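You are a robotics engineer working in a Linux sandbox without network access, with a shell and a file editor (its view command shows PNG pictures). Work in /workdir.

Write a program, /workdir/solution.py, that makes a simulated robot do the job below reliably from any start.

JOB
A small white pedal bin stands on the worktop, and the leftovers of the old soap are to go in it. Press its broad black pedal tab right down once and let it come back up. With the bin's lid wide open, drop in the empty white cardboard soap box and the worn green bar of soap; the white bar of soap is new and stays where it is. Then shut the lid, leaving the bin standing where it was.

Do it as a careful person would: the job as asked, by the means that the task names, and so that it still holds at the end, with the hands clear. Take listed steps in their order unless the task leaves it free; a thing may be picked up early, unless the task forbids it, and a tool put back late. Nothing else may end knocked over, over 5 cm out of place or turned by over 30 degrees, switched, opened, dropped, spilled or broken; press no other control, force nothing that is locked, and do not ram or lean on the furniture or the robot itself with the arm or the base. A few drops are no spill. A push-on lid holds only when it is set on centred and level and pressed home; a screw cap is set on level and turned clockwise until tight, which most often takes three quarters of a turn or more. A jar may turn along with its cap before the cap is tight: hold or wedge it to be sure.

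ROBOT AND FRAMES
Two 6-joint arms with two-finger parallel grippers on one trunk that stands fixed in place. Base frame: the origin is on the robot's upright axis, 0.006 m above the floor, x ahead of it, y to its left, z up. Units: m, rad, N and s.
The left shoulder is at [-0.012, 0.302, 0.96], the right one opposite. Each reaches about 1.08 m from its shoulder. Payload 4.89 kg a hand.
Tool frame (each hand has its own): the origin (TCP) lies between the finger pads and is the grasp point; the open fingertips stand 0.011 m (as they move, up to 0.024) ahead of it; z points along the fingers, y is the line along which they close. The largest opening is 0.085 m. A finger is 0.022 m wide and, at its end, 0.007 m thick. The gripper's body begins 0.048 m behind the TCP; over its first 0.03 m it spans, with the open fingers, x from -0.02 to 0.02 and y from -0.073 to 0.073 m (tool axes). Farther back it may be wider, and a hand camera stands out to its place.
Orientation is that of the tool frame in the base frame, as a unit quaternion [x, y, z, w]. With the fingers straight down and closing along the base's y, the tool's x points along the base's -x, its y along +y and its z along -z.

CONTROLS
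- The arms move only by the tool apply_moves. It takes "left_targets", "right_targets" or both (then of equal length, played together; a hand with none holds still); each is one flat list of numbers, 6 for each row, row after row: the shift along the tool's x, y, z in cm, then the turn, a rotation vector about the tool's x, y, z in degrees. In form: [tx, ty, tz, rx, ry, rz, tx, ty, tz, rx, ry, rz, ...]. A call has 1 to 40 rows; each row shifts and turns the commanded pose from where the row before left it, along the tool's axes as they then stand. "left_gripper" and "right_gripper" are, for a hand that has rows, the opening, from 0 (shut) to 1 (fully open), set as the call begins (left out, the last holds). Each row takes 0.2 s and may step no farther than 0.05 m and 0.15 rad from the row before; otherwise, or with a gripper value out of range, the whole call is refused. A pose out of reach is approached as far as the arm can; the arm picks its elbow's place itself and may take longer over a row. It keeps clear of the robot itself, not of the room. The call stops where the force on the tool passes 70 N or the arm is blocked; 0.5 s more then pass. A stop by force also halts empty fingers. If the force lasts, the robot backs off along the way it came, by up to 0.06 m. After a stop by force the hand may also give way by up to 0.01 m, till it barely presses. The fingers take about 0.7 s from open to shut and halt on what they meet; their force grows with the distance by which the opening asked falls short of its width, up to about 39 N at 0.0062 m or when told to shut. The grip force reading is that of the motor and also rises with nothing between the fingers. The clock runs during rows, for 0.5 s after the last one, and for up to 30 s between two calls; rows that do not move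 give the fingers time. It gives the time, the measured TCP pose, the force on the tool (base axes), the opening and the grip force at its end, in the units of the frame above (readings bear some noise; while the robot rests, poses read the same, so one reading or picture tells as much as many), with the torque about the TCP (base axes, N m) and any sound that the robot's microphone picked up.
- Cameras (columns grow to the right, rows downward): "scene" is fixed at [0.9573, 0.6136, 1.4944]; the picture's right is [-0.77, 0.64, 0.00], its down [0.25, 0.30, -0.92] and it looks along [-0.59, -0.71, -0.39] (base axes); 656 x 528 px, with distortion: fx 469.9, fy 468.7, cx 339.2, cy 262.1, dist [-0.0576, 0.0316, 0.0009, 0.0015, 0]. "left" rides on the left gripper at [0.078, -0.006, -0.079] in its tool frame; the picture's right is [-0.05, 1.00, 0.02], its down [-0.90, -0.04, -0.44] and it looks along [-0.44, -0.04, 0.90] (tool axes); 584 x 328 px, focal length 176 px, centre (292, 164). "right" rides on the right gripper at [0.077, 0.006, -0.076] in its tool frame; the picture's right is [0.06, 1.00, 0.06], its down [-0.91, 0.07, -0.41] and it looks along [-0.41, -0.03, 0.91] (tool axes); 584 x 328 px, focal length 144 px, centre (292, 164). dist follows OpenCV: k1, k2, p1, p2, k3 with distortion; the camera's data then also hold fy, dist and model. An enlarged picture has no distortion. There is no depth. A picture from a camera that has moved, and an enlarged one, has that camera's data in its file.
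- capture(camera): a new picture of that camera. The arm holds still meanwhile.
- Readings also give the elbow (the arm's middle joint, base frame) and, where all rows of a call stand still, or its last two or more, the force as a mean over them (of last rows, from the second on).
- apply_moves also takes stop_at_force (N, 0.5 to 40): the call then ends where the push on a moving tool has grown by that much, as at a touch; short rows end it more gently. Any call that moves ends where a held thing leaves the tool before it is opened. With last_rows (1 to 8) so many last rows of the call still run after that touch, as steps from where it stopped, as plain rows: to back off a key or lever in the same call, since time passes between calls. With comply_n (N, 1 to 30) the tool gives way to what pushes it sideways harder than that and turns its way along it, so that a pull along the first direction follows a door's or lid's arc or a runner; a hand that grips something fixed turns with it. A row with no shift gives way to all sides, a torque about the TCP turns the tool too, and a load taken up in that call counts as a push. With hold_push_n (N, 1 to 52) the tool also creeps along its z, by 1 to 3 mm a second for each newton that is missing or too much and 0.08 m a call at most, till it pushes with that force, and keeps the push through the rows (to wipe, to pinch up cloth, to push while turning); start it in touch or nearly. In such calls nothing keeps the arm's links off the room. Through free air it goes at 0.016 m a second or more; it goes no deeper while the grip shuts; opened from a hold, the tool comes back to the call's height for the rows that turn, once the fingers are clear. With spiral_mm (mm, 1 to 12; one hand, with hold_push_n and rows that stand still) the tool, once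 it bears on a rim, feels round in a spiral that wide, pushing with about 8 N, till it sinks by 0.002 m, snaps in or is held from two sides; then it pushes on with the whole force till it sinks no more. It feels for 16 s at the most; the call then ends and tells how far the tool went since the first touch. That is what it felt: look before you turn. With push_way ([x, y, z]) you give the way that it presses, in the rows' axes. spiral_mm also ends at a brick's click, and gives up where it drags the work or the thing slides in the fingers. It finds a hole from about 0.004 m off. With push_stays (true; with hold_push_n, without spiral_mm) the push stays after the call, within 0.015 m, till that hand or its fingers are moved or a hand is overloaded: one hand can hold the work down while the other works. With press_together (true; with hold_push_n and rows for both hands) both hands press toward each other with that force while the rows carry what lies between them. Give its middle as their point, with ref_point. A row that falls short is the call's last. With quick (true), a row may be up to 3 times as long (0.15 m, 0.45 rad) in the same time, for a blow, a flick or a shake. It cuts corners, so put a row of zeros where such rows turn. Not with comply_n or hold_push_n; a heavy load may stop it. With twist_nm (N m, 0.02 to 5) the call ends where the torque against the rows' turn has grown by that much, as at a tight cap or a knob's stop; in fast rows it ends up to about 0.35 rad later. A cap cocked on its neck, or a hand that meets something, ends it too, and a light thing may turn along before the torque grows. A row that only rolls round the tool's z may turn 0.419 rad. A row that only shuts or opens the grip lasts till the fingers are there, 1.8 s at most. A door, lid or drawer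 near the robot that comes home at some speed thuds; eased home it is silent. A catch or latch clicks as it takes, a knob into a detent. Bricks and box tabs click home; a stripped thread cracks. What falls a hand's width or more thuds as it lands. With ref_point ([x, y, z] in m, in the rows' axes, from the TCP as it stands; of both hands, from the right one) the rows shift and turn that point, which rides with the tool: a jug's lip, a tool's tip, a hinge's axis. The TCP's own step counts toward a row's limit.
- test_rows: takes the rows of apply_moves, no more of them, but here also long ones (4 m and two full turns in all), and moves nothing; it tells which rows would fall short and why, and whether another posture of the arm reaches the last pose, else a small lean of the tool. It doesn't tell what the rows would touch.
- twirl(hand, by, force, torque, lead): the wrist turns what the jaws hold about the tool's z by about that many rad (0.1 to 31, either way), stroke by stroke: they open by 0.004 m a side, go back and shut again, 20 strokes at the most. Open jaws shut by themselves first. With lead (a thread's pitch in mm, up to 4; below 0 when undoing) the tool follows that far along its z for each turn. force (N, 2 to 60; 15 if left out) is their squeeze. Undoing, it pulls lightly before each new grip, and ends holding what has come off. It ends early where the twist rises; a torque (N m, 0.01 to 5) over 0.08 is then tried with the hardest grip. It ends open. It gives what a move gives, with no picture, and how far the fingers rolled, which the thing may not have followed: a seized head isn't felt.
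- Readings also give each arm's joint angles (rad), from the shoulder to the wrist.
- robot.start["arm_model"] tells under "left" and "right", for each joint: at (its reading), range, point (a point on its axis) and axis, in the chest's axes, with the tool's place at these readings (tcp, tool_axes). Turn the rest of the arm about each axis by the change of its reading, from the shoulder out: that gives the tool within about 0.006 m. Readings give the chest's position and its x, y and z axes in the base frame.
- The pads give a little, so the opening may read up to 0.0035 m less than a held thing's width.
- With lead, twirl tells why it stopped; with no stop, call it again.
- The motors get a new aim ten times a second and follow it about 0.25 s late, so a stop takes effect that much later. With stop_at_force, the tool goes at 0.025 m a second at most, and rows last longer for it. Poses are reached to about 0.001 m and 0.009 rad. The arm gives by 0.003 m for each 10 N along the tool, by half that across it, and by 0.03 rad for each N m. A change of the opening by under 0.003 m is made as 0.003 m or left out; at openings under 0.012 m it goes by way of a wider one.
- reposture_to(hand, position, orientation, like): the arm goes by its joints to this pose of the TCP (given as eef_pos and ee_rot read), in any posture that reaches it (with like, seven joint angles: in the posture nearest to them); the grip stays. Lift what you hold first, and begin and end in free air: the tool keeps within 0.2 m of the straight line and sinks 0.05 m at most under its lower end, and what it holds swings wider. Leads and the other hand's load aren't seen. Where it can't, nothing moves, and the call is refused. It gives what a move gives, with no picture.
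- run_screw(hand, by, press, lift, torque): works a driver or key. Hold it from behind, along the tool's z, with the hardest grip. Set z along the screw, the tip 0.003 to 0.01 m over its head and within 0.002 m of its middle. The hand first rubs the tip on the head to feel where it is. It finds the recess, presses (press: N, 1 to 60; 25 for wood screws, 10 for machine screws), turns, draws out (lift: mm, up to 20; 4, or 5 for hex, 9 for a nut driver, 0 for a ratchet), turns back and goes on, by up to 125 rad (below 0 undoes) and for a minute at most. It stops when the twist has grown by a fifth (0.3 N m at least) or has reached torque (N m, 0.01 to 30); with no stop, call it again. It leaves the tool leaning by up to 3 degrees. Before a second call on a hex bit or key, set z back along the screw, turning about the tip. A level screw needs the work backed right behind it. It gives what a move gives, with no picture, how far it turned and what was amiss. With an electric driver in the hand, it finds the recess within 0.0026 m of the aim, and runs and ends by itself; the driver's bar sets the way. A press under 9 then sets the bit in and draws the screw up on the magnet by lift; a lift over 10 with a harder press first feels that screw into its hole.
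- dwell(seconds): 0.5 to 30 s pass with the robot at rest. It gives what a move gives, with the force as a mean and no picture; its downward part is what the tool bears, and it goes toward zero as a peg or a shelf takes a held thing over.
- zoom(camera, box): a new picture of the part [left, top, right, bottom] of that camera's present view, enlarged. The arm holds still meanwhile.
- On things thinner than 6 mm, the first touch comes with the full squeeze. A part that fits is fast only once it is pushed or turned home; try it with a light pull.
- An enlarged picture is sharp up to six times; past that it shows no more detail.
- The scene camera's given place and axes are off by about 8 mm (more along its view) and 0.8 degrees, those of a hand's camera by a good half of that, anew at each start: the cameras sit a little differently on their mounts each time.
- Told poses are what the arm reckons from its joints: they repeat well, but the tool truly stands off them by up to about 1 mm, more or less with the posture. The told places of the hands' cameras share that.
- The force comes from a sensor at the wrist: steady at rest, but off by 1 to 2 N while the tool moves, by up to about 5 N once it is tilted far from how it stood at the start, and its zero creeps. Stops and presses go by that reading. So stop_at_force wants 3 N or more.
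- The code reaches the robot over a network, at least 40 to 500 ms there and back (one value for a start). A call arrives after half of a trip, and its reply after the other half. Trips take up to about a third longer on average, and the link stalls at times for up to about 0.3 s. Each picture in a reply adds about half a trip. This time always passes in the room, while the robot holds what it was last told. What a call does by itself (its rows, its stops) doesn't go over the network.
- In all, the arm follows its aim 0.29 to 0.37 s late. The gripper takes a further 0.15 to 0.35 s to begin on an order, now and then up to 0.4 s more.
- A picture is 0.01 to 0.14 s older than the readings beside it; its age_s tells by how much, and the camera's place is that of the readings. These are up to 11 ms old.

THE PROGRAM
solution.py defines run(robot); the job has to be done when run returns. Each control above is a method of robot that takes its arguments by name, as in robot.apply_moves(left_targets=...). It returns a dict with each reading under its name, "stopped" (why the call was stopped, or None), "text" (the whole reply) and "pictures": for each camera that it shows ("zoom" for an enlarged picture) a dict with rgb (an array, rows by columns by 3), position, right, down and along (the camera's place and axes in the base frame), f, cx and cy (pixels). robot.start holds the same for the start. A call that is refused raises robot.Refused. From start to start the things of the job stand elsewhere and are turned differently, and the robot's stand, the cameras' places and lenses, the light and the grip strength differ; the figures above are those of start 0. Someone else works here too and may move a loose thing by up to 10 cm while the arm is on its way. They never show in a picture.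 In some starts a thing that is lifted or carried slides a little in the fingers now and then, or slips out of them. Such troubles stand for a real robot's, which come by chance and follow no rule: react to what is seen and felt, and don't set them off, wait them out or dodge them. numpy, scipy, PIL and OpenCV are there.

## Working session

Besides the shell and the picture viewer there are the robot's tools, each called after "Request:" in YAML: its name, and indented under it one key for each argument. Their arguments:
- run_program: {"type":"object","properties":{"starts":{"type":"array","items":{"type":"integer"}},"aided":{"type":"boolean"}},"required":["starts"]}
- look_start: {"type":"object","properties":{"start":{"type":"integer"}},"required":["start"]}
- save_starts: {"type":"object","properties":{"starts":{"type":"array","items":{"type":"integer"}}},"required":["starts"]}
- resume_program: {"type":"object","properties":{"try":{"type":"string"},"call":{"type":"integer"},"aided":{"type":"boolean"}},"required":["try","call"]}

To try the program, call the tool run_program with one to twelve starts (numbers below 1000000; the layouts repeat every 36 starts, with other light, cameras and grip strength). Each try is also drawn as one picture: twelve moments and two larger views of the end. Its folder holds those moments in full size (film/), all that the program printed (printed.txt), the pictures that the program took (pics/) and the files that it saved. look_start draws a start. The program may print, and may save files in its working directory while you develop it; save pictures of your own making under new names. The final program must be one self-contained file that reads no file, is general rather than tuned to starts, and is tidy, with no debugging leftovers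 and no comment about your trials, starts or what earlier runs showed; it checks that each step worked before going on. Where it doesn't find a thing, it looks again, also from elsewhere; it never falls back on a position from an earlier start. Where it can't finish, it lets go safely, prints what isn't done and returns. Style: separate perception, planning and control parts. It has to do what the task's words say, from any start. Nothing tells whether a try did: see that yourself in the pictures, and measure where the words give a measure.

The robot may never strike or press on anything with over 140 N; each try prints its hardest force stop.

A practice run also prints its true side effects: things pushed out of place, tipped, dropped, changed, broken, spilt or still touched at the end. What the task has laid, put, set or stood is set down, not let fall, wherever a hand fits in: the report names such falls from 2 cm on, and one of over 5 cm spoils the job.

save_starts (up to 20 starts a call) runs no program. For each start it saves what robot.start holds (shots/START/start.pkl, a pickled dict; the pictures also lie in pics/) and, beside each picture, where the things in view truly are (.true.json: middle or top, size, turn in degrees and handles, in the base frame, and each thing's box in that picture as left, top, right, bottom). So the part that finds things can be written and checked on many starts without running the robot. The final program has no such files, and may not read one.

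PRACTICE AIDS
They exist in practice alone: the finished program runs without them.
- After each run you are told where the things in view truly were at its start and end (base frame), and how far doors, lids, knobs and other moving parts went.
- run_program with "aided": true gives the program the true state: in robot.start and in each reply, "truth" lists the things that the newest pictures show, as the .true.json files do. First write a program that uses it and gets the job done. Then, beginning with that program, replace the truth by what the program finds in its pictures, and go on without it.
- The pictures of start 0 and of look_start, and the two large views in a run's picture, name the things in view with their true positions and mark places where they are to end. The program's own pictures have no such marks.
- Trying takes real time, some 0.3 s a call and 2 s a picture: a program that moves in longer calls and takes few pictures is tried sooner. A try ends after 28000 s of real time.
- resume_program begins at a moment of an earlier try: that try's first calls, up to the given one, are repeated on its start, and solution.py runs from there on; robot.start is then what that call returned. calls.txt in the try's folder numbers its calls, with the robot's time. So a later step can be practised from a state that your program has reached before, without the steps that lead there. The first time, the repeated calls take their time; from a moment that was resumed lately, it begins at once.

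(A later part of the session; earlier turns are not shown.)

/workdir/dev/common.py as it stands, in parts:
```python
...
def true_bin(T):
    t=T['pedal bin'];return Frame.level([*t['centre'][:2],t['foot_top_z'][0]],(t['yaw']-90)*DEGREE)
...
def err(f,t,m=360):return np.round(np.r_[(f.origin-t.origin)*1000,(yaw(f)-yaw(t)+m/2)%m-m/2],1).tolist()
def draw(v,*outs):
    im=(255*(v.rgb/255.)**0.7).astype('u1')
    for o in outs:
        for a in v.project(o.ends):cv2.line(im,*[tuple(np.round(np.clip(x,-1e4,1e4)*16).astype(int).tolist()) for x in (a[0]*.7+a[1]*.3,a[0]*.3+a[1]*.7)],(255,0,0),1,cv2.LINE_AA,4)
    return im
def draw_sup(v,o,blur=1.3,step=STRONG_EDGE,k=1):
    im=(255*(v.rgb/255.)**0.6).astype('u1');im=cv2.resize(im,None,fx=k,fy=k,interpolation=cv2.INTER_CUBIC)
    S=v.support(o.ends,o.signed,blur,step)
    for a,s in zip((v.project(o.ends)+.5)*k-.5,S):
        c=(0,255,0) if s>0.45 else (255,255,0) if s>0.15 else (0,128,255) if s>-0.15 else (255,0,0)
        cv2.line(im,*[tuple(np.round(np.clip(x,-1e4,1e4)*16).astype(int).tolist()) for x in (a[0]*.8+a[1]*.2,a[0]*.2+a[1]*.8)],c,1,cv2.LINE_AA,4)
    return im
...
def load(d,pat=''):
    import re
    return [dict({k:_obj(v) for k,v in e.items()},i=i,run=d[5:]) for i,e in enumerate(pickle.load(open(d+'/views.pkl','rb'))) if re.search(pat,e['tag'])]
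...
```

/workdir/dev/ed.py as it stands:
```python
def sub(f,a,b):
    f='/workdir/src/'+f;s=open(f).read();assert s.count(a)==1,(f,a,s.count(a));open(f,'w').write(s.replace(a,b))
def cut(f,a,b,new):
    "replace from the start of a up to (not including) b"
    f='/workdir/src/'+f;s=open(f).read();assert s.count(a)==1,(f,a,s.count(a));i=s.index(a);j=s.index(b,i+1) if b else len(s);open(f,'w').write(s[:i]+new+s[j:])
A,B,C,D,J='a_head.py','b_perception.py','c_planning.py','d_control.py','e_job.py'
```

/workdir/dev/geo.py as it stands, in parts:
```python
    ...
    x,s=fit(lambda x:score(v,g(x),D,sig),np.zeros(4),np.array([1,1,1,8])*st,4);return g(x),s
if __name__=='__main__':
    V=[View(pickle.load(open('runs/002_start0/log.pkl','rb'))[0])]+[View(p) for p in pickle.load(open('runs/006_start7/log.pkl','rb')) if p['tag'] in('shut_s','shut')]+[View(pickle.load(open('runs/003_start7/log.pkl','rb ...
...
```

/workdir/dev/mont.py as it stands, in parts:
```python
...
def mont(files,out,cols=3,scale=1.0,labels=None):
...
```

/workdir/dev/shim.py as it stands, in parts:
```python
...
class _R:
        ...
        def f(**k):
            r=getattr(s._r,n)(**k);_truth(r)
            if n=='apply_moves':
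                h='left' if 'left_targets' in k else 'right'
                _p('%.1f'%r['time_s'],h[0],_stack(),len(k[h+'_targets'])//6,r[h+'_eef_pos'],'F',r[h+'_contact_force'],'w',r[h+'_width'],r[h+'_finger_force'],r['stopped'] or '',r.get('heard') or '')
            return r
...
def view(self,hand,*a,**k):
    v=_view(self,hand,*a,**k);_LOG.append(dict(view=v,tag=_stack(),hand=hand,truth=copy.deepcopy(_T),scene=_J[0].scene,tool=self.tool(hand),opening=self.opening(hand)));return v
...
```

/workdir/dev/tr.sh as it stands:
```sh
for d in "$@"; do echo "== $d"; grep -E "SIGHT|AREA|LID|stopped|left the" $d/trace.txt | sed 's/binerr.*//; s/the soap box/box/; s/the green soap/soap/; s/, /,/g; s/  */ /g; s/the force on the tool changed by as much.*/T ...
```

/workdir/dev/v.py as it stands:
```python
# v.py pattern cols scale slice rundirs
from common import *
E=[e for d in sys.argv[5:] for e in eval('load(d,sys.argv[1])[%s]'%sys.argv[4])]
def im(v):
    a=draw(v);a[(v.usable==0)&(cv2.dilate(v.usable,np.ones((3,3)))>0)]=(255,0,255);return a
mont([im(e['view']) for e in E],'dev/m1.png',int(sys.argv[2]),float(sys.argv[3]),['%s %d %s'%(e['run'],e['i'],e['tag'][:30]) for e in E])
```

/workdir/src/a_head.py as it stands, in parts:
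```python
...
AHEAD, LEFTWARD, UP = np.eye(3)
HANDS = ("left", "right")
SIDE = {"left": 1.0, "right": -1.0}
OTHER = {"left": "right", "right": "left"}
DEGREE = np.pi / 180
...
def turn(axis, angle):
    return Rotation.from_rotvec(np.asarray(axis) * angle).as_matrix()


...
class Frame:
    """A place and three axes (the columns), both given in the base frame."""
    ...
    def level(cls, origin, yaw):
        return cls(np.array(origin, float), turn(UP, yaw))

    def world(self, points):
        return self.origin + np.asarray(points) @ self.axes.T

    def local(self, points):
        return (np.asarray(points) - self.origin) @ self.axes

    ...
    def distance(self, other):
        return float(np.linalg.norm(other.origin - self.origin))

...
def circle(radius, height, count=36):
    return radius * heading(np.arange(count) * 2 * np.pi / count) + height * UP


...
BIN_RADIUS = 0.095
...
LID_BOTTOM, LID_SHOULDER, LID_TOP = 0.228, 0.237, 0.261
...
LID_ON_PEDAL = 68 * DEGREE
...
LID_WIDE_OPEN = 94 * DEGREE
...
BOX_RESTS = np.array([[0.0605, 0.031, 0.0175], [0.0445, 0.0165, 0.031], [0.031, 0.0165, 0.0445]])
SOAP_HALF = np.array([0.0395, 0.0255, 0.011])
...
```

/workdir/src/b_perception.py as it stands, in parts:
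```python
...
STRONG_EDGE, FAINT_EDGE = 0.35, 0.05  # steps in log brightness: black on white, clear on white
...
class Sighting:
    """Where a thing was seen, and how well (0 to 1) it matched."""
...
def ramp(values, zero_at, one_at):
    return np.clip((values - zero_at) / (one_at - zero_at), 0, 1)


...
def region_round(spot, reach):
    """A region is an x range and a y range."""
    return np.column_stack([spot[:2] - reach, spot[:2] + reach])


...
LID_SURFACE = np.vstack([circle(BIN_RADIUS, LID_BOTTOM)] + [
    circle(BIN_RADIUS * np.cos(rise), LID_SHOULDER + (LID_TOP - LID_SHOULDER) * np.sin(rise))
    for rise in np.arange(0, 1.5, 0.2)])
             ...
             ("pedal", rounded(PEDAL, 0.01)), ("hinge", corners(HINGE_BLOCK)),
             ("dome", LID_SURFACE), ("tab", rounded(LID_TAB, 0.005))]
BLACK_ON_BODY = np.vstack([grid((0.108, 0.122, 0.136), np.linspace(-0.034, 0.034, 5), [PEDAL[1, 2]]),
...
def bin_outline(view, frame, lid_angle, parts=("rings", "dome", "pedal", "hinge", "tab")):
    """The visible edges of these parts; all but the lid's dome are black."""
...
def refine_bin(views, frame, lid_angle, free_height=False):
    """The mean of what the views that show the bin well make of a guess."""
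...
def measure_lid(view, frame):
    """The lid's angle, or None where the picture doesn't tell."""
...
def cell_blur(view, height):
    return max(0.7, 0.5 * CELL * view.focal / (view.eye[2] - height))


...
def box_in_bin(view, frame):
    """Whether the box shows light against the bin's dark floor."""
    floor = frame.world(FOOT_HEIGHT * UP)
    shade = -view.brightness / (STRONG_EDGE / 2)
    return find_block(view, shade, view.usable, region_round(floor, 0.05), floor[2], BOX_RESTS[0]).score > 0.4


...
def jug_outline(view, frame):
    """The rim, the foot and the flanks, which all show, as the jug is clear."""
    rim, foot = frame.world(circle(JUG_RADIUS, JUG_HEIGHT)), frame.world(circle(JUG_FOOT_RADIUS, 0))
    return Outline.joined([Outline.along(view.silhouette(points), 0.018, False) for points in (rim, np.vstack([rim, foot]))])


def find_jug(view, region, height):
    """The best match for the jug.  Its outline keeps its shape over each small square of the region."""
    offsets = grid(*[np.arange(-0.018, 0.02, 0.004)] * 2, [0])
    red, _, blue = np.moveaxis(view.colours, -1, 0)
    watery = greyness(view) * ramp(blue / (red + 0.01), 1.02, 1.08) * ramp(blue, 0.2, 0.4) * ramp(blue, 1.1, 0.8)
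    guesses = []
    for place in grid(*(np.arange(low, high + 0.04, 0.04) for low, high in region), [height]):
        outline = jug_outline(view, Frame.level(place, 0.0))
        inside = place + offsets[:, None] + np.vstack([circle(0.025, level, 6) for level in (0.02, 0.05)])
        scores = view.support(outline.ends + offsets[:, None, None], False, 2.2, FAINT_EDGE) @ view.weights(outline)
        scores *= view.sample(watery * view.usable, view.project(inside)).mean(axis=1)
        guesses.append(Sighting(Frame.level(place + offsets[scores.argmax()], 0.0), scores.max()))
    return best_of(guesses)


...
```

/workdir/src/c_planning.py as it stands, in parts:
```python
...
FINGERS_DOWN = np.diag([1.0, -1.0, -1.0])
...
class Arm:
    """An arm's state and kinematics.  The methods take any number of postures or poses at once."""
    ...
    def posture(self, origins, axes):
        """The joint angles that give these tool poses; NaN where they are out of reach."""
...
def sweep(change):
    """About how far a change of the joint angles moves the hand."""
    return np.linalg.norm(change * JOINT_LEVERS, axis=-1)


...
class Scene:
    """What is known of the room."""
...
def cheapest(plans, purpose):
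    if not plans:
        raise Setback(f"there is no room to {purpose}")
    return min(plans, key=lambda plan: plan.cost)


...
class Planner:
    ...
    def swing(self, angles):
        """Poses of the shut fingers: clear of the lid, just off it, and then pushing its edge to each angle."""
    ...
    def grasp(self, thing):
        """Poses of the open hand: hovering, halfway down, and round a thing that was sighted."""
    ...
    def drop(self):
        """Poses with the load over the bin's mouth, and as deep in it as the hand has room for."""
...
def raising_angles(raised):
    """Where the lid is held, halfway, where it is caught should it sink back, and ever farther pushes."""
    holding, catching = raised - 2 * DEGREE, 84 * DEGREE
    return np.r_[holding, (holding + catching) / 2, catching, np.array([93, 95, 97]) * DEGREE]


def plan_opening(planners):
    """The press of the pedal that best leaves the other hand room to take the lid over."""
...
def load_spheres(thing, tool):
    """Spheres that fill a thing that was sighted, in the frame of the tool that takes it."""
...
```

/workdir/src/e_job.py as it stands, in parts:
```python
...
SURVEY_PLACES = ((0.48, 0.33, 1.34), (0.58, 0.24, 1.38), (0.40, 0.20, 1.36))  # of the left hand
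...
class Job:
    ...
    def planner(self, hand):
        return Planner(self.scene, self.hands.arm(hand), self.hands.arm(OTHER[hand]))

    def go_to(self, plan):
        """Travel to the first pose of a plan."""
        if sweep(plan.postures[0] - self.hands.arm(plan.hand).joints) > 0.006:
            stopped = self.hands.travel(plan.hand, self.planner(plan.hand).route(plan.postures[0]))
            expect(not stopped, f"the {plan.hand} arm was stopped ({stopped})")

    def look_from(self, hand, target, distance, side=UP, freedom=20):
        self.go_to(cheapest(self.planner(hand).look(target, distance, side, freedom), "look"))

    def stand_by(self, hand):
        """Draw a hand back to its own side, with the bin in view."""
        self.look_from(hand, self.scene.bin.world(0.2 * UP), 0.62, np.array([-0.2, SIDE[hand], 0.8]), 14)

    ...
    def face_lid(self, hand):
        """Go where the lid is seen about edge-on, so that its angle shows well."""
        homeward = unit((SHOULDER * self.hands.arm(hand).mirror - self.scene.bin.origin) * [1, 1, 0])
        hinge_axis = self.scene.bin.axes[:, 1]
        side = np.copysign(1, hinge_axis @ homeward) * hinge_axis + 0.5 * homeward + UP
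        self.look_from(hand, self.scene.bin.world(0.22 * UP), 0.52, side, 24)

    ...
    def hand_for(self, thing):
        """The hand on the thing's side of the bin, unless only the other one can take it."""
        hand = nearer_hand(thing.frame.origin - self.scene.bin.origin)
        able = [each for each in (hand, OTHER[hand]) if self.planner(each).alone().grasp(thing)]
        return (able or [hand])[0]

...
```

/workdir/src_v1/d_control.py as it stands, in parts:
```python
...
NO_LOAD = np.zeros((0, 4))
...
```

Request:
run_program:
  starts: [0,3,6,8,9,10]

```text
start 0: the program ran to its end; ended at 221 s after 82 calls; force stops 0; side effects: none; picture: runs/012_start0/film.png
truly, at the start (base frame, m): pedal middle [0.592, -0.039, 0.873], turned to -0.0 degrees (shut 0.0, open 6.0); pedal bin lid middle [0.495, -0.107, 1.077], turned to -0.0 degrees (shut 0.0, open 94.0); empty soap box middle [0.535, 0.19, 0.858], turned -95.0 degrees; pedal bin middle [0.494, -0.108, 0.947], turned 125.0 degrees; bar of soap middle [0.575, -0.415, 0.845], turned 65.0 degrees
truly, at the end (base frame, m): pedal middle [0.592, -0.039, 0.873], turned to -0.0 degrees (shut 0.0, open 6.0); pedal bin lid middle [0.495, -0.107, 1.077], turned to -0.0 degrees (shut 0.0, open 94.0); empty soap box middle [0.483, -0.124, 0.882], turned -119.0 degrees; pedal bin middle [0.494, -0.108, 0.947], turned 125.0 degrees; bar of soap middle [0.459, -0.131, 0.903], turned -31.0 degrees
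truly, parts that move: pedal turns from 0 (shut) to 6 (open) degrees: -0 at the start, -0 to 6.5 on the way, -0 at the end; pedal bin lid turns from 0 (shut) to 94 (open) degrees: -0 at the start, -0 to 94 on the way, -0 at the end; left wash counter cupboard door turns from 0 (shut) to 94 (open) degrees: 0 at the start, 0 to 0 on the way, 0 at the end; top left wash counter drawer slides from 0 (shut) to 605 (open) mm: 0 at the start, 0 to 0 on the way, 0 at the end; top right wash counter drawer slides from 0 (shut) to 605 (open) mm: 0 at the start, 0 to 0 on the way, 0 at the end; second right wash counter drawer slides from 0 (shut) to 605 (open) mm: -0 at the start, -0 to -0 on the way, -0 at the end; third right wash counter drawer slides from 0 (shut) to 605 (open) mm: 0 at the start, 0 to 0 on the way, 0 at the end
The soap box and the green soap are in the bin, and its lid is shut.
cpu 20 pics 23

start 3: the program ran to its end; ended at 238 s after 88 calls; force stops 0; side effects: none; picture: runs/012_start3/film.png
truly, at the start (base frame, m): pedal middle [0.653, -0.151, 0.888], turned to -0.0 degrees (shut 0.0, open 6.0); pedal bin lid middle [0.537, -0.127, 1.092], turned to -0.0 degrees (shut 0.0, open 94.0); empty soap box middle [0.526, 0.137, 0.873], turned -92.0 degrees; pedal bin middle [0.536, -0.127, 0.962], turned 78.0 degrees; bar of soap middle [0.422, -0.271, 0.86], turned 121.0 degrees
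truly, at the end (base frame, m): pedal middle [0.653, -0.151, 0.888], turned to -0.0 degrees (shut 0.0, open 6.0); pedal bin lid middle [0.537, -0.127, 1.092], turned to -0.0 degrees (shut 0.0, open 94.0); empty soap box middle [0.519, -0.132, 0.897], turned -145.0 degrees; pedal bin middle [0.536, -0.127, 0.962], turned 78.0 degrees; bar of soap middle [0.504, -0.127, 0.918], turned 153.0 degrees
truly, parts that move: pedal turns from 0 (shut) to 6 (open) degrees: -0 at the start, -0 to 6.5 on the way, -0 at the end; pedal bin lid turns from 0 (shut) to 94 (open) degrees: -0 at the start, -0 to 94 on the way, -0 at the end; soap pump slides from 0 (shut) to 13 (open) mm: -0 at the start, -0 to -0 on the way, -0 at the end; top left wash counter drawer slides from 0 (shut) to 605 (open) mm: 0 at the start, 0 to 0 on the way, 0 at the end; left wash counter cupboard door turns from 0 (shut) to 94 (open) degrees: 0 at the start, 0 to 0 on the way, 0 at the end; second left wash counter drawer slides from 0 (shut) to 605 (open) mm: 0 at the start, 0 to 0 on the way, 0 at the end; right wash counter cupboard door turns from 0 (shut) to 94 (open) degrees: 0 at the start, 0 to 0 on the way, 0 at the end
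The soap box and the green soap are in the bin, and its lid is shut.
cpu 20 pics 24

start 6: the program ran to its end; ended at 226 s after 83 calls; force stops 0; side effects: none; picture: runs/012_start6/film.png
truly, at the start (base frame, m): pedal middle [0.455, 0.173, 0.885], turned to -0.0 degrees (shut 0.0, open 6.0); pedal bin lid middle [0.481, 0.057, 1.089], turned to -0.0 degrees (shut 0.0, open 94.0); empty soap box middle [0.398, 0.394, 0.869], turned -6.0 degrees; pedal bin middle [0.482, 0.056, 0.958], turned -167.0 degrees; bar of soap middle [0.56, -0.127, 0.857], turned 85.0 degrees
truly, at the end (base frame, m): pedal middle [0.455, 0.173, 0.885], turned to -0.0 degrees (shut 0.0, open 6.0); pedal bin lid middle [0.481, 0.057, 1.089], turned to -0.0 degrees (shut 0.0, open 94.0); empty soap box middle [0.49, 0.05, 0.893], turned -50.0 degrees; pedal bin middle [0.482, 0.056, 0.958], turned -167.0 degrees
truly, parts that move: pedal turns from 0 (shut) to 6 (open) degrees: -0 at the start, -0 to 6.5 on the way, -0 at the end; pedal bin lid turns from 0 (shut) to 94 (open) degrees: -0 at the start, -0 to 94 on the way, -0 at the end; left wash counter cupboard door turns from 0 (shut) to 94 (open) degrees: 0 at the start, 0 to 0 on the way, 0 at the end; top left wash counter drawer slides from 0 (shut) to 605 (open) mm: 0 at the start, 0 to 0 on the way, 0 at the end; second left wash counter drawer slides from 0 (shut) to 605 (open) mm: 0 at the start, 0 to 0 on the way, 0 at the end; soap pump slides from 0 (shut) to 13 (open) mm: -0 at the start, -0 to -0 on the way, -0 at the end; right wash counter cupboard door turns from 0 (shut) to 94 (open) degrees: 0 at the start, 0 to 0 on the way, 0 at the end
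The soap box and the green soap are in the bin, and its lid is shut.
cpu 22 pics 23

start 8: the program ran to its end; ended at 121 s after 45 calls; force stops 0; side effects: none; picture: runs/012_start8/film.png
truly, at the start (base frame, m): pedal middle [0.586, -0.182, 0.877], turned to -0.0 degrees (shut 0.0, open 6.0); pedal bin lid middle [0.566, -0.066, 1.081], turned to -0.0 degrees (shut 0.0, open 94.0); empty soap box middle [0.542, 0.296, 0.862], turned 80.0 degrees; pedal bin middle [0.566, -0.064, 0.951], turned 10.0 degrees; bar of soap middle [0.516, -0.303, 0.849], turned -94.0 degrees
truly, at the end (base frame, m): pedal middle [0.556, -0.184, 0.877], turned to -0.0 degrees (shut 0.0, open 6.0); pedal bin lid middle [0.549, 0.051, 1.162], turned to 94.0 degrees (shut 0.0, open 94.0); empty soap box middle [0.542, 0.296, 0.862], turned 80.0 degrees; pedal bin middle [0.553, -0.065, 0.951], turned 2.0 degrees; bar of soap middle [0.516, -0.303, 0.849], turned -94.0 degrees
truly, parts that move: pedal turns from 0 (shut) to 6 (open) degrees: -0 at the start, -0 to 6.5 on the way, -0 at the end; pedal bin lid turns from 0 (shut) to 94 (open) degrees: -0 at the start, -0 to 94 on the way, 94 at the end
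Stopping, as the lid doesn't stay open. Not done: press the pedal and open the lid wide, drop the soap box in, drop the green soap in, shut the lid.
cpu 15 pics 14

start 9: the program ran to its end; ended at 252 s after 98 calls; force stops 0; side effects: none; picture: runs/012_start9/film.png
truly, at the start (base frame, m): pedal middle [0.692, 0.143, 0.875], turned to -0.0 degrees (shut 0.0, open 6.0); pedal bin lid middle [0.659, 0.029, 1.079], turned to -0.0 degrees (shut 0.0, open 94.0); empty soap box middle [0.517, 0.351, 0.859], turned 43.0 degrees; pedal bin middle [0.659, 0.027, 0.948], turned 164.0 degrees; bar of soap middle [0.603, -0.375, 0.847], turned 53.0 degrees
truly, at the end (base frame, m): pedal middle [0.686, 0.144, 0.875], turned to -0.0 degrees (shut 0.0, open 6.0); pedal bin lid middle [0.657, 0.029, 1.079], turned to -0.0 degrees (shut 0.0, open 94.0); empty soap box middle [0.659, 0.031, 0.883], turned 20.0 degrees; pedal bin middle [0.656, 0.028, 0.948], turned 165.0 degrees; bar of soap middle [0.623, 0.029, 0.905], turned -118.0 degrees
truly, parts that move: pedal turns from 0 (shut) to 6 (open) degrees: -0 at the start, -0 to 6.5 on the way, -0 at the end; pedal bin lid turns from 0 (shut) to 94 (open) degrees: -0 at the start, -0 to 94 on the way, -0 at the end; top left wash counter drawer slides from 0 (shut) to 605 (open) mm: 0 at the start, 0 to 0 on the way, 0 at the end; second left wash counter drawer slides from 0 (shut) to 605 (open) mm: 0 at the start, 0 to 0 on the way, 0 at the end; left wash counter cupboard door turns from 0 (shut) to 94 (open) degrees: 0 at the start, 0 to 0 on the way, 0 at the end; top right wash counter drawer slides from 0 (shut) to 605 (open) mm: 0 at the start, 0 to 0 on the way, 0 at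 the end; second right wash counter drawer slides from 0 (shut) to 605 (open) mm: -0 at the start, -0 to -0 on the way, -0 at the end; third right wash counter drawer slides from 0 (shut) to 605 (open) mm: 0 at the start, 0 to 0 on the way, 0 at the end
Trying again, as the fingers didn't close on the green soap.
Trying again, as the fingers didn't close on the green soap.
The soap box and the green soap are in the bin, and its lid is shut.
cpu 18 pics 27

start 10: the program ran to its end; ended at 232 s after 85 calls; force stops 0; side effects: none; picture: runs/012_start10/film.png
truly, at the start (base frame, m): pedal middle [0.383, 0.031, 0.887], turned to -0.0 degrees (shut 0.0, open 6.0); pedal bin lid middle [0.502, 0.022, 1.091], turned to -0.0 degrees (shut 0.0, open 94.0); empty soap box middle [0.598, 0.319, 0.872], turned -107.0 degrees; pedal bin middle [0.503, 0.021, 0.961], turned -95.0 degrees; bar of soap middle [0.505, -0.365, 0.859], turned -30.0 degrees
truly, at the end (base frame, m): pedal middle [0.383, 0.031, 0.887], turned to -0.0 degrees (shut 0.0, open 6.0); pedal bin lid middle [0.502, 0.022, 1.091], turned to -0.0 degrees (shut 0.0, open 94.0); empty soap box middle [0.494, 0.006, 0.896], turned -112.0 degrees; pedal bin middle [0.503, 0.021, 0.961], turned -95.0 degrees; bar of soap middle [0.483, -0.005, 0.917], turned -29.0 degrees
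truly, parts that move: pedal turns from 0 (shut) to 6 (open) degrees: -0 at the start, -0 to 6.5 on the way, -0 at the end; pedal bin lid turns from 0 (shut) to 94 (open) degrees: -0 at the start, -0 to 94 on the way, -0 at the end; left wash counter cupboard door turns from 0 (shut) to 94 (open) degrees: 0 at the start, 0 to 0 on the way, 0 at the end; top left wash counter drawer slides from 0 (shut) to 605 (open) mm: 0 at the start, 0 to 0 on the way, 0 at the end; second left wash counter drawer slides from 0 (shut) to 605 (open) mm: 0 at the start, 0 to 0 on the way, 0 at the end; top right wash counter drawer slides from 0 (shut) to 605 (open) mm: 0 at the start, 0 to 0 on the way, 0 at the end; second right wash counter drawer slides from 0 (shut) to 605 (open) mm: -0 at the start, -0 to -0 on the way, -0 at the end; right wash counter cupboard door turns from 0 (shut) to 94 (open) degrees: 0 at the start, 0 to 0 on the way, 0 at the end
The soap box and the green soap are in the bin, and its lid is shut.
cpu 20 pics 23
```

```bash
cd /workdir; f(){ sed 's/, /,/g; s/<[a-z_]*<[a-z_]* / /; s/the force on the tool changed by as much.*/TOUCH/; s/true None.*//' | cut -c1-150; }; tail -n +5 runs/012_start8/trace.txt | f; echo; grep -A22 "SIGHT the green" runs/012_start9/trace.txt | head -27 | f; grep -h AREA runs/012_*/trace.txt | tr -d '\n ' ; python3 dev/v.py 'seen_in' 6 0.37 : runs/012_*
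```

```text
29.6 r travel 11 [0.5992,-0.2395,1.0376] F [-0.8,-0.4,-0.9] w 0.0 30.7  
34.2 l travel 17 [0.2649,-0.0141,1.3652] F [2.2,1.5,-0.7] w 0.0851 0.0  
41.3 r move 26 [0.5911,-0.1855,0.9228] F [-0.7,-0.7,-0.5] w 0.0 30.4  
49.8 r move 33 [0.5901,-0.1877,0.8935] F [2.2,3.7,10.5] w 0.0 30.8  click
51.4 r move 2 [0.5898,-0.1877,0.8912] F [0.3,2.9,9.6] w 0.0 30.9  
52.9 r move 2 [0.5899,-0.1878,0.8893] F [-0.1,2.5,8.5] w 0.0 30.7  
54.4 r move 2 [0.5896,-0.1877,0.8872] F [0.1,2.5,7.0] w 0.0 30.2  
55.9 r move 2 [0.5896,-0.1878,0.8869] F [-0.3,2.5,9.4] w 0.0 30.3  
   LID 67.0 
60.1 l set_opening<open_lid 6 [0.2647,-0.014,1.3654] F [1.8,1.1,-0.4] w 0.0 28.4  
64.5 l travel 9 [0.4888,-0.1115,1.2446] F [0.7,0.5,0.0] w 0.0 28.7  
68.8 l move 16 [0.5066,-0.0594,1.2216] F [0.6,1.0,0.3] w 0.0 28.5  
71.4 r move<open_lid 7 [0.5903,-0.1879,0.9169] F [-0.4,-0.2,-1.5] w 0.0 30.7  
73.7 r move<open_lid 6 [0.5997,-0.2415,1.0366] F [-0.6,-0.5,-1.0] w 0.0 30.7  
80.1 r travel 23 [0.2715,-0.1923,1.3561] F [-1.1,-1.7,0.6] w 0.0 30.7  
84.6 l move 17 [0.4942,0.0131,1.2406] F [2.3,-2.2,-0.6] w 0.0 28.4  
88.7 l move<open_lid 5 [0.4977,-0.0091,1.238] F [0.7,0.0,-0.8] w 0.0 28.7  
   LID 86.5 
96.4 l move 7 [0.4932,0.0179,1.241] F [2.4,-2.4,-1.0] w 0.0 28.4  
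100.7 l move<open_lid 6 [0.4974,-0.0089,1.2382] F [0.6,0.2,0.1] w 0.0 28.5  
   LID 87.0 
108.8 l move 9 [0.4926,0.0186,1.241] F [1.4,-0.1,-0.2] w 0.0 28.5 stopped in row 9 (left hand): TOUCH
113.1 l move<open_lid 6 [0.4981,-0.0095,1.2377] F [1.0,0.2,-1.1] w 0.0 28.1  
   LID 87.5 
120.5 l move<open_lid 6 [0.489,-0.1116,1.245] F [0.9,0.6,-0.9] w 0.0 28.1  

   SIGHT the green soap ('0.96',[0.605,-0.374,0.848],53,0.011) 
147.5 r set_opening 6 [0.6209,-0.3073,1.1187] F [-1.0,-0.2,1.0] w 0.0771 0.1  
149.0 r travel 4 [0.6047,-0.3739,1.0281] F [-0.6,-0.5,0.8] w 0.0771 0.0  
   SIGHT the green soap ('0.92',[0.605,-0.373,0.848],53,0.011) 
154.5 r move 34 [0.605,-0.374,0.928] F [-2.5,0.7,1.4] w 0.0771 0.0 stopped in row 23 (right hand): TOUCH
156.8 r set_opening 6 [0.605,-0.3741,0.9281] F [-0.6,0.6,0.8] w 0.0851 0.1  
158.6 r move 5 [0.6045,-0.3734,1.0279] F [-1.6,0.3,-0.3] w 0.0851 0.1  
161.7 r travel 11 [0.5834,-0.3056,1.1204] F [-1.3,-0.9,-0.3] w 0.0851 0.0  
   SIGHT the green soap ('0.95',[0.603,-0.373,0.848],53,0.011) 
164.0 r set_opening 6 [0.5835,-0.3056,1.1204] F [-1.3,-0.7,-0.3] w 0.0771 0.0  
167.0 r travel 11 [0.6037,-0.3721,1.0281] F [-1.0,0.3,1.6] w 0.0771 0.1  
   SIGHT the green soap ('0.93',[0.605,-0.373,0.848],52,0.011) 
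172.4 r move 34 [0.6032,-0.3732,0.9262] F [-1.3,0.8,-0.3] w 0.0771 0.0 stopped in row 23 (right hand): TOUCH
174.8 r set_opening 6 [0.6029,-0.3731,0.9264] F [-1.1,0.8,0.1] w 0.0851 0.0  
176.5 r move 5 [0.6027,-0.3728,1.028] F [-0.7,-0.2,-0.5] w 0.0851 0.0  
179.6 r travel 11 [0.5809,-0.3048,1.1211] F [-1.7,0.0,0.0] w 0.0851 0.0  
   SIGHT the green soap ('0.95',[0.603,-0.373,0.848],54,0.011) 
182.2 r set_opening 6 [0.581,-0.3049,1.121] F [-1.8,0.0,-0.1] w 0.0771 0.1  
185.2 r travel 11 [0.6026,-0.3739,1.0276] F [-1.1,0.2,0.7] w 0.0771 0.0  
   SIGHT the green soap ('0.93',[0.605,-0.373,0.848],53,0.011) 
192.9 r move 34 [0.6024,-0.3737,0.861] F [-1.5,-0.3,0.5] w 0.0771 0.0  
195.5 r set_opening 6 [0.6025,-0.3737,0.861] F [-1.2,-0.5,1.4] w 0.0493 6.7  
197.6 r move<throw_away 7 [0.6027,-0.3725,1.028] F [-1.4,-1.3,-1.3] w 0.0493 7.3  
203.7 r travel 23 [0.7394,-0.078,1.3331] F [-2.0,-0.4,-0.7] w 0.0493 7.7  
208.9 r travel 22 [0.6603,0.0264,1.1458] F [-0.4,0.4,-0.1] w 0.0493 6.9  
210.7 r move 4 [0.6604,0.0269,1.1308] F [-1.1,-0.2,0.1] w 0.0493 6.6  
213.3 r set_opening 6 [0.6605,0.0269,1.1304] F [-1.2,-0.5,1.1] w 0.076 0.1  thud
AREATrueAREATrueAREATrueAREATrueAREATrueAREATrueAREATrueAREATrueAREATrueAREATrueAREATrueAREATrueAREATrueAREATrueAREATrue
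```

View /workdir/dev/m1.png

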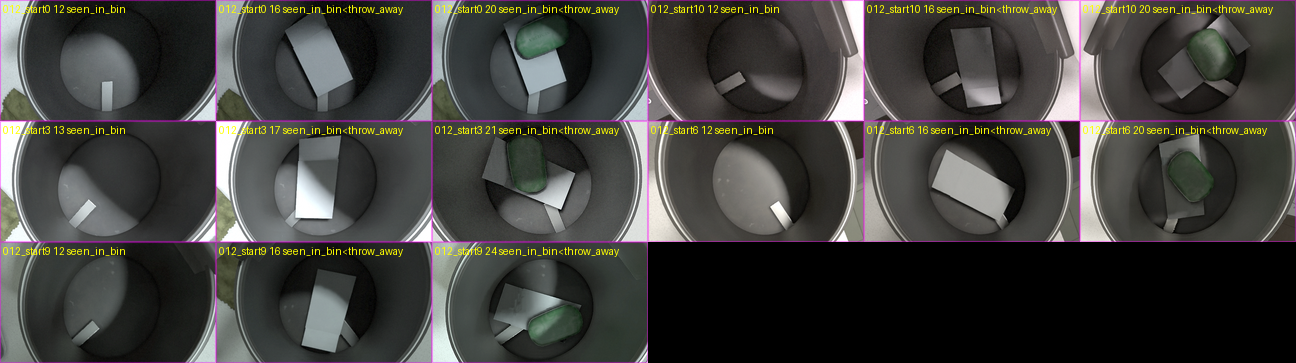

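```bash
cd /workdir; cat > dev/t14.py <<'E'
from common import *
E=load('runs/012_start8');tb=Frame.level([0.566,-0.064,0.8385],-80*DEGREE)
for e,la in zip(E[8:],(0,0,68,94,94,94)):
    r=refine_bin([e['view']],e['scene'].bin,la*DEGREE);print(e['i'],e['hand'],'%.2f'%r.score,err(r.frame,tb),'scene',err(e['scene'].bin,tb))
ims=[draw_sup(e['view'],bin_outline(e['view'],e['scene'].bin,a*DEGREE)) for e,a in((E[10],68),(E[11],94))]
E=load('runs/012_start9','view_worktop');print(E[-1]['scene'].jug)
for e in (E[1],E[5]):ims.append(draw(e['view'],jug_outline(e['view'],E[-1]['scene'].jug)))
mont(ims,'dev/m1.png',2,1,['']*4)
E
python3 dev/t14.py; ls runs/012_start9/film
```

```text
8 left 0.63 [8.6, 0.6, -1.0, -1.4] scene [2.2, 0.8, -1.0, -0.9]
9 left 0.64 [8.9, 0.4, -1.0, -1.8] scene [2.2, 0.8, -1.0, -0.9]
10 left 0.61 [6.0, 2.2, 2.3, 1.9] scene [2.2, 0.8, 2.3, -0.9]
11 right 0.68 [1.7, 5.1, 2.3, -1.8] scene [2.2, 0.8, 2.3, -0.9]
12 right 0.69 [-5.3, 5.6, 2.3, -6.4] scene [2.2, 0.8, 2.3, -0.9]
13 right 0.68 [-10.5, 5.0, 2.3, -9.6] scene [2.2, 0.8, 2.3, -0.9]
Frame(origin=array([0.68162853, 0.59822423, 0.83426405]), axes=array([[1., 0., 0.],
       [0., 1., 0.],
       [0., 0., 1.]]))
00_0s.png
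01_24s.png
02_36s.png
03_57s.png
04_75s.png
05_89s.png
06_115s.png
07_130s.png
08_157s.png
09_193s.png
10_221s.png
11_252s.png
```

View /workdir/dev/m1.png

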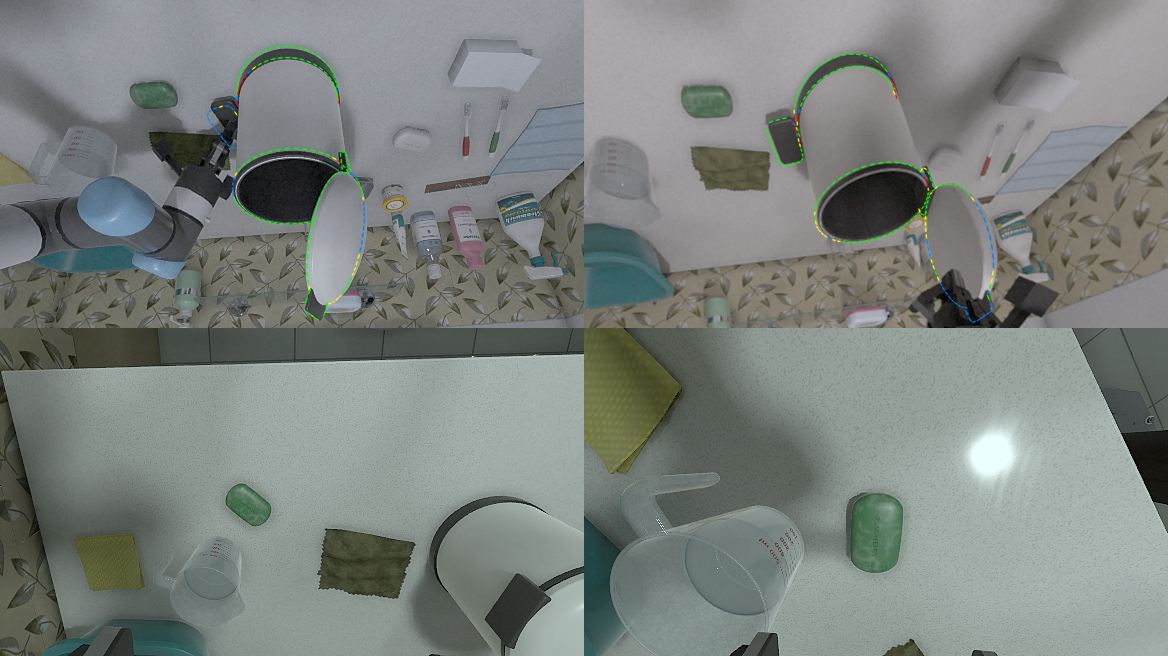

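```bash
cd /workdir/dev; python3 - <<'E'
from ed import *
sub(B,'''("dome", LID_SURFACE), ''','''("dome", LID_SURFACE), ("dome", circle(BIN_RADIUS, LID_BOTTOM)), ''')
sub(B,"ramp(blue / (red + 0.01), 1.02, 1.08) * ","ramp(np.abs(blue / (red + 0.01) - 1.09), 0.08, 0.04) * ")
sub(B,"    shade = -view.brightness / (STRONG_EDGE / 2)\n","    shade = (cv2.GaussianBlur(view.brightness, (0, 0), 6 * cell_blur(view, floor[2])) - view.brightness) / (STRONG_EDGE / 3)\n")
E
cat > t15.py <<'E'
from common import *
import re
if 'lid' in sys.argv[1]:
  for d in sys.argv[2:]:print(d[6:].replace('_start','s'),[(lambda a:a if a is None else float(round(a/DEGREE,1)))(measure_lid(e['view'],e['scene'].bin)) for e in load(d,'^lid_angle')],end=' ')
if 'jug' in sys.argv[1]:
  for d in sys.argv[2:]:
    print(d[6:].replace('_start','s'),end=':')
    for e in load(d,'view_worktop<survey'):
        s=find_jug(e['view'],region_round(e['scene'].worktop.world([0.24, 0.36 * SIDE[e['hand']], 0]),(.27,.36)),e['scene'].height);print('%.2f'%s.score,s.frame.origin[:2].round(2) if e['hand']=='right' else '',end=' ')
if 'bin' in sys.argv[1]:
  _fb=find_block
  def find_block(*a):s=_fb(*a);print('%.2f'%s.score,end=' ');return s
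  for pat,k in(('^seen_in_bin$',9),('seen_in_bin<',1)):
    print()
    for d in sys.argv[2:]:
        for e in load(d,pat)[:k]:box_in_bin(e['view'],e['scene'].bin)
E
cd ..; export OMP_NUM_THREADS=1; python3 dev/t15.py lid runs/01[0-2]_* > /tmp/a & python3 dev/t15.py jug,bin runs/01[1-2]_*; wait; echo; cat /tmp/a
```

```text
11s1:0.15  0.73 [ 0.69 -0.52] 11s13:0.51  0.50 [ 0.72 -0.5 ] 11s14:0.31  0.76 [ 0.72 -0.39] 11s2:0.39  0.73 [ 0.71 -0.39] 11s4:0.17  0.69 [ 0.76 -0.31] 11s5:0.20  0.64 [ 0.68 -0.44] 12s0:0.20  0.66 [ 0.76 -0.42] 12s10:0.18  0.57 [ 0.64 -0.55] 12s3:0.17  0.77 [ 0.72 -0.55] 12s6:0.36  0.70 [ 0.76 -0.33] 12s8:0.15  0.65 [ 0.61 -0.49] 12s9:0.18  0.63 [ 0.72 -0.42] 


10s1 [67.5, 93.5, 94.0, 94.0] 10s13 [] 10s4 [68.5, 93.5] 10s7 [67.5, 94.0, 0.0] 11s1 [67.5, 93.0, -0.5] 11s13 [67.0, 94.0, -2.5] 11s14 [71.5, 94.5, -1.0] 11s2 [68.0, 95.0, -0.5] 11s4 [68.5, 93.5, -0.5] 11s5 [69.0, 96.5, -2.0] 12s0 [68.5, 93.0, 1.0] 12s10 [69.0, 94.0, -1.0] 12s3 [71.0, 92.5, 94.5, 0.5] 12s6 [67.0, 93.0, 0.0] 12s8 [67.0, 93.5, 93.5, 93.5] 12s9 [68.5, 93.0, -0.5] 
```

```bash
cd /workdir; sed -i 's/^  for pat,k in/  import common;common.find_block=find_block\n  for pat,k in/' dev/t15.py; python3 dev/t15.py bin runs/01[0-2]_*; python3 - <<'E'
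import sys;sys.path.insert(0,'dev')
from common import *
ims=[];lab=[]
for d,i in(('011_start14',0),('012_start3',0),('011_start5',1),('011_start13',2)):
    e=load('runs/'+d,'^lid_angle')[i];ims.append(draw_sup(e['view'],bin_outline(e['view'],e['scene'].bin,(68,94,0)[i]*DEGREE),2.2,.17)[:,130:454]);lab.append(d)
mont(ims,'dev/m1.png',4,1,lab)
E
grep -h -A4 "LID 6\|LID 7" runs/01[12]_*/trace.txt | grep -c TOUCH; for d in runs/01[12]_*; do grep -B2 -m2 LID $d/trace.txt | tail -3 | head -2 | sed 's/.*F \[/[/; s/ w .*//' | python3 -c "
import sys,numpy as np
a,b=[np.array(eval(l)) for l in sys.stdin];print(np.linalg.norm(a-b).round(1),end=' ')"; done
```

```text
0.31 0.30 0.21 0.23 0.22 
0.74 0.80 1.00 1.00 0.81 0.94 0.86 0.97 0.97 1.00 0.92 0.98 0
1.0 0.4 2.0 0.2 1.7 2.5 0.9 1.2 0.9 1.5 2.7 3.1 
```

View /workdir/dev/m1.png

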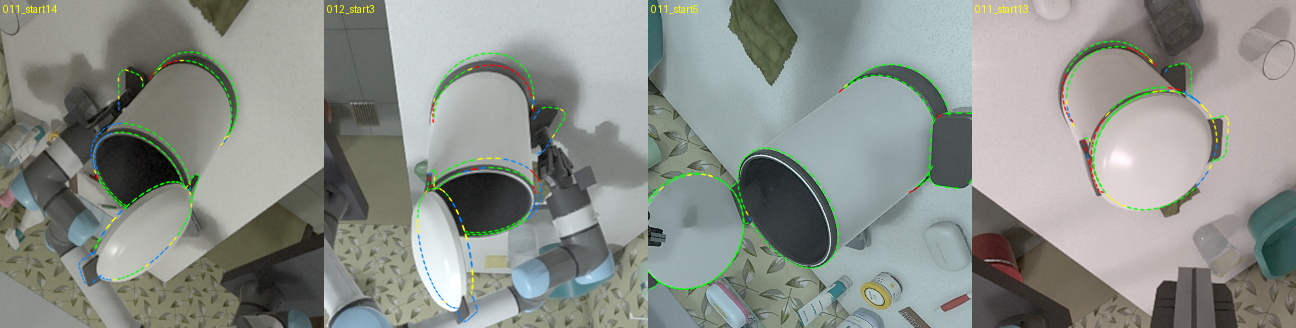

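```bash
cd /workdir; python3 - <<'E'
import sys,re;sys.path.insert(0,'dev')
from common import *
Z={0:.947,3:.962,6:.958,8:.951,9:.948,10:.961}
for d in sorted(glob.glob('runs/01[12]_*')):
    E=load(d);S=[e['scene'] for e in E if e['scene']];z=true_bin(E[-1]['truth']).origin[2] if '011' in d else Z[int(d[14:])]-.1125
    L=[l for l in open(d+'/trace.txt') if 'press_to_stop' in l];v=[[eval(x) for x in re.findall(r'\[.*?\]',l)] for l in L]
    print(d[6:],'%.1f %.1f |'%((S[0].height-z)*1e3,(S[-1].height-z)*1e3),' '.join('%.1f/%.0f,%.0f'%((p[2]-z)*1e3,np.hypot(*f[:2]),f[2]) for p,f in v))
E
```

```text
11_start1 -3.2 1.5 | 54.7/1,10 52.3/0,9 50.5/0,8 48.8/0,7 47.7/1,9 47.6/1,13
11_start13 0.6 0.6 | 57.1/5,14 55.5/5,12 53.5/6,12 51.1/6,11 49.0/5,9 46.6/5,8 44.7/4,7 44.6/5,11
11_start14 -4.8 -0.6 | 52.4/3,12 50.4/3,10 47.8/2,9 45.6/2,8 44.0/2,8 43.9/3,12
11_start2 -1.2 1.6 | 57.6/2,12 55.2/2,11 53.2/2,9 50.9/1,8 49.2/1,8 47.8/1,8 47.7/2,11
11_start4 0.5 1.0 | 60.3/4,14 57.9/3,14 56.2/3,13 54.0/3,12 52.0/3,11 49.6/3,9 47.6/3,8 47.1/3,11
11_start5 0.2 1.0 | 60.7/1,15 58.5/1,14 56.6/1,13 54.2/4,12 52.7/1,11 50.2/4,9 48.7/1,8 47.2/2,9 47.1/3,13
12_start0 -1.3 0.7 | 55.9/2,12 53.5/2,11 51.7/2,10 50.5/2,9 48.2/2,8 46.9/2,9 46.8/3,12
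12_start10 3.3 1.7 | 62.6/2,14 60.6/1,14 58.8/1,13 56.7/2,12 55.1/2,11 53.3/2,10 50.4/2,9 48.9/2,7 47.9/1,9 47.8/3,11
12_start3 -0.5 -0.4 | 55.5/1,11 53.4/1,11 51.5/1,10 49.7/1,9 47.7/1,8 45.3/2,7 43.4/3,6 43.2/3,11
12_start6 -0.3 2.3 | 56.9/3,11 54.5/3,10 52.8/3,9 50.6/2,7 49.0/2,7 48.4/2,9
12_start8 -1.0 2.3 | 55.0/4,10 52.7/3,10 50.8/3,8 48.7/3,7 48.4/3,9
12_start9 -1.2 1.8 | 57.5/4,12 55.4/4,12 53.8/4,10 51.7/4,10 49.2/3,8 48.0/4,9 47.9/5,13
```

```bash
cd /workdir; python3 - <<'E'
import json,glob,numpy as np
R=[]
for s in range(20):
    T={}
    for f in glob.glob(f'shots/{s}/pics/*.true.json'):
        for t in json.load(open(f))['things']:T[t['name']]=t
    b=T['pedal bin'];R.append((*b['centre'][:2],(b['yaw']-90+180)%360-180))
print(R)
E
cat > dev/t5.py <<'E'
# offline planning test over many bin poses: t5.py seed n
from common import *
def arm_at(h,p):
    a=Arm(h,np.zeros(6),0.085,NO_LOAD);return replace(a,joints=a.posture(np.multiply(p,[1,SIDE[h],1]),turn(UP,np.pi)@FINGERS_DOWN))
class H:
    def __init__(s):s.a={h:arm_at(h,SURVEY_PLACES[0]) for h in HANDS};s.log=[]
    def arm(s,h):return s.a[h]
    def travel(s,h,P):s.log.append('%d:%.1f'%(len(P)-2,sweep(np.diff(P,axis=0)).sum()));s.set(h,joints=P[-1])
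    def set(s,h,**k):s.a[h]=replace(s.a[h],**k)
    def set_opening(s,h,o):s.set(h,opening=o)
def layout(k):
    rng=np.random.default_rng(k)
    fx=rng.uniform(.32,.42);x=min(.70,fx+rng.uniform(.11,.33));y=rng.uniform(-.17,.12);yw=rng.uniform(-180,180);z=rng.uniform(.83,.85)
    j=Job.__new__(Job);j.hands=H();j.scene=Scene(Frame.level([fx,rng.uniform(-.09,.01),z],rng.uniform(-.1,.1)),.75,.78,Frame.level([x,y,z],yw*DEGREE))
    return j,rng,'%d: %.2f %.2f %4d '%(k,x,y,yw)
if __name__=='__main__':
  for k in eval(sys.argv[1]):
    j,rng,out=layout(k);h=j.hands;z=j.scene.height;t=time.time();exec(open('/workdir/dev/t5_body.py').read())
E
cat > dev/t5_body.py <<'E'
try:
    p=plan_opening(j.planner(q) for q in HANDS);P,Q=p.hand,OTHER[p.hand];out+='press %s c%.1f '%(P[0],p.cost)
    j.stand_by(Q);h.set(P,opening=0);j.go_to(p);j.face_lid(Q);h.set(P,joints=p.postures[-1]);j.scene=replace(j.scene,lid_angle=LID_ON_PEDAL);h.set(Q,opening=0)
    s=cheapest(j.planner(Q).swing(raising_angles(LID_ON_PEDAL)),'swing');out+='swing ';j.go_to(s);h.set(Q,joints=s.postures[2]);h.set(P,joints=p.postures[0]);out+='face ';j.face_lid(P);h.set(Q,joints=s.postures[0]);j.scene=replace(j.scene,lid_angle=LID_WIDE_OPEN)
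    for half,hd in((BOX_RESTS[0],'left'),(SOAP_HALF,'right')):
        while 1:
            f=Frame.level(j.scene.worktop.world([rng.uniform(.04,.25),0.04+SIDE[hd]*rng.uniform(.09,.52),half[2]]),rng.uniform(0,6.3))
            if f.distance(j.scene.bin)>.18 and np.linalg.norm(j.scene.bin.local(f.origin)-[.12,0,0])>.11:break
        th=Sighting(f,1,half);hd=j.hand_for(th);out+='item '
        j.stand_by(OTHER[hd]);h.set(hd,opening=.085);j.look_from(hd,f.origin,.36);g=cheapest(j.planner(hd).grasp(th),'grasp');j.go_to(g);h.set(hd,load=load_spheres(th,g.poses[-1]),opening=2*half[1])
        out+='drop ';d=cheapest(j.planner(hd).drop(),'drop');j.go_to(d);h.set(hd,load=NO_LOAD,opening=.08)
        j.look_from(hd,j.scene.bin.world(0.04*UP),0.4,UP,8)
    out+='shut '
    for q in HANDS:j.stand_by(q)
    s=cheapest([pl for q in HANDS for pl in j.planner(q).swing(np.linspace(LID_WIDE_OPEN,LID_ON_PEDAL,4))],'shut');h.set(s.hand,opening=0);j.go_to(s);j.face_lid(s.hand)
except Setback as e:print(out+'FAIL '+str(e),flush=True)
E
export OMP_NUM_THREADS=1; time (timeout 560 python3 dev/t5.py 'range(60)' & timeout 560 python3 dev/t5.py 'range(60,120)'; wait)
```

```text
[(0.494, -0.108, 35.0), (0.471, -0.09, 171.0), (0.582, 0.038, -129.0), (0.536, -0.127, -12.0), (0.666, 0.07, -161.0), (0.69, 0.052, 136.0), (0.482, 0.056, 103.0), (0.443, -0.158, 80.0), (0.566, -0.064, -80.0), (0.659, 0.027, 74.0), (0.503, 0.021, 175.0), (0.475, -0.039, -127.0), (0.566, -0.064, -156.0), (0.672, 0.046, -22.0), (0.642, 0.02, 20.0), (0.53, 0.076, -101.0), (0.536, -0.128, 167.0), (0.571, 0.042, -152.0), (0.54, 0.033, -148.0), (0.658, 0.097, -110.0)]
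64: 0.64 -0.15  -65 FAIL there is no room to work the pedal and the lid
72: 0.52 -0.10 -138 press l c1.4 FAIL the right arm finds no free way
16: 0.58 -0.14  -54 FAIL there is no room to work the pedal and the lid
95: 0.69 -0.10  -42 FAIL there is no room to work the pedal and the lid
108: 0.65 -0.14  -53 FAIL there is no room to work the pedal and the lid
47: 0.67 -0.04 -142 press l c1.1 swing face FAIL the left arm finds no free way
59: 0.67 -0.14  -44 FAIL there is no room to work the pedal and the lid
real	7m8.348s
user	12m40.685s
sys	0m57.991s
```

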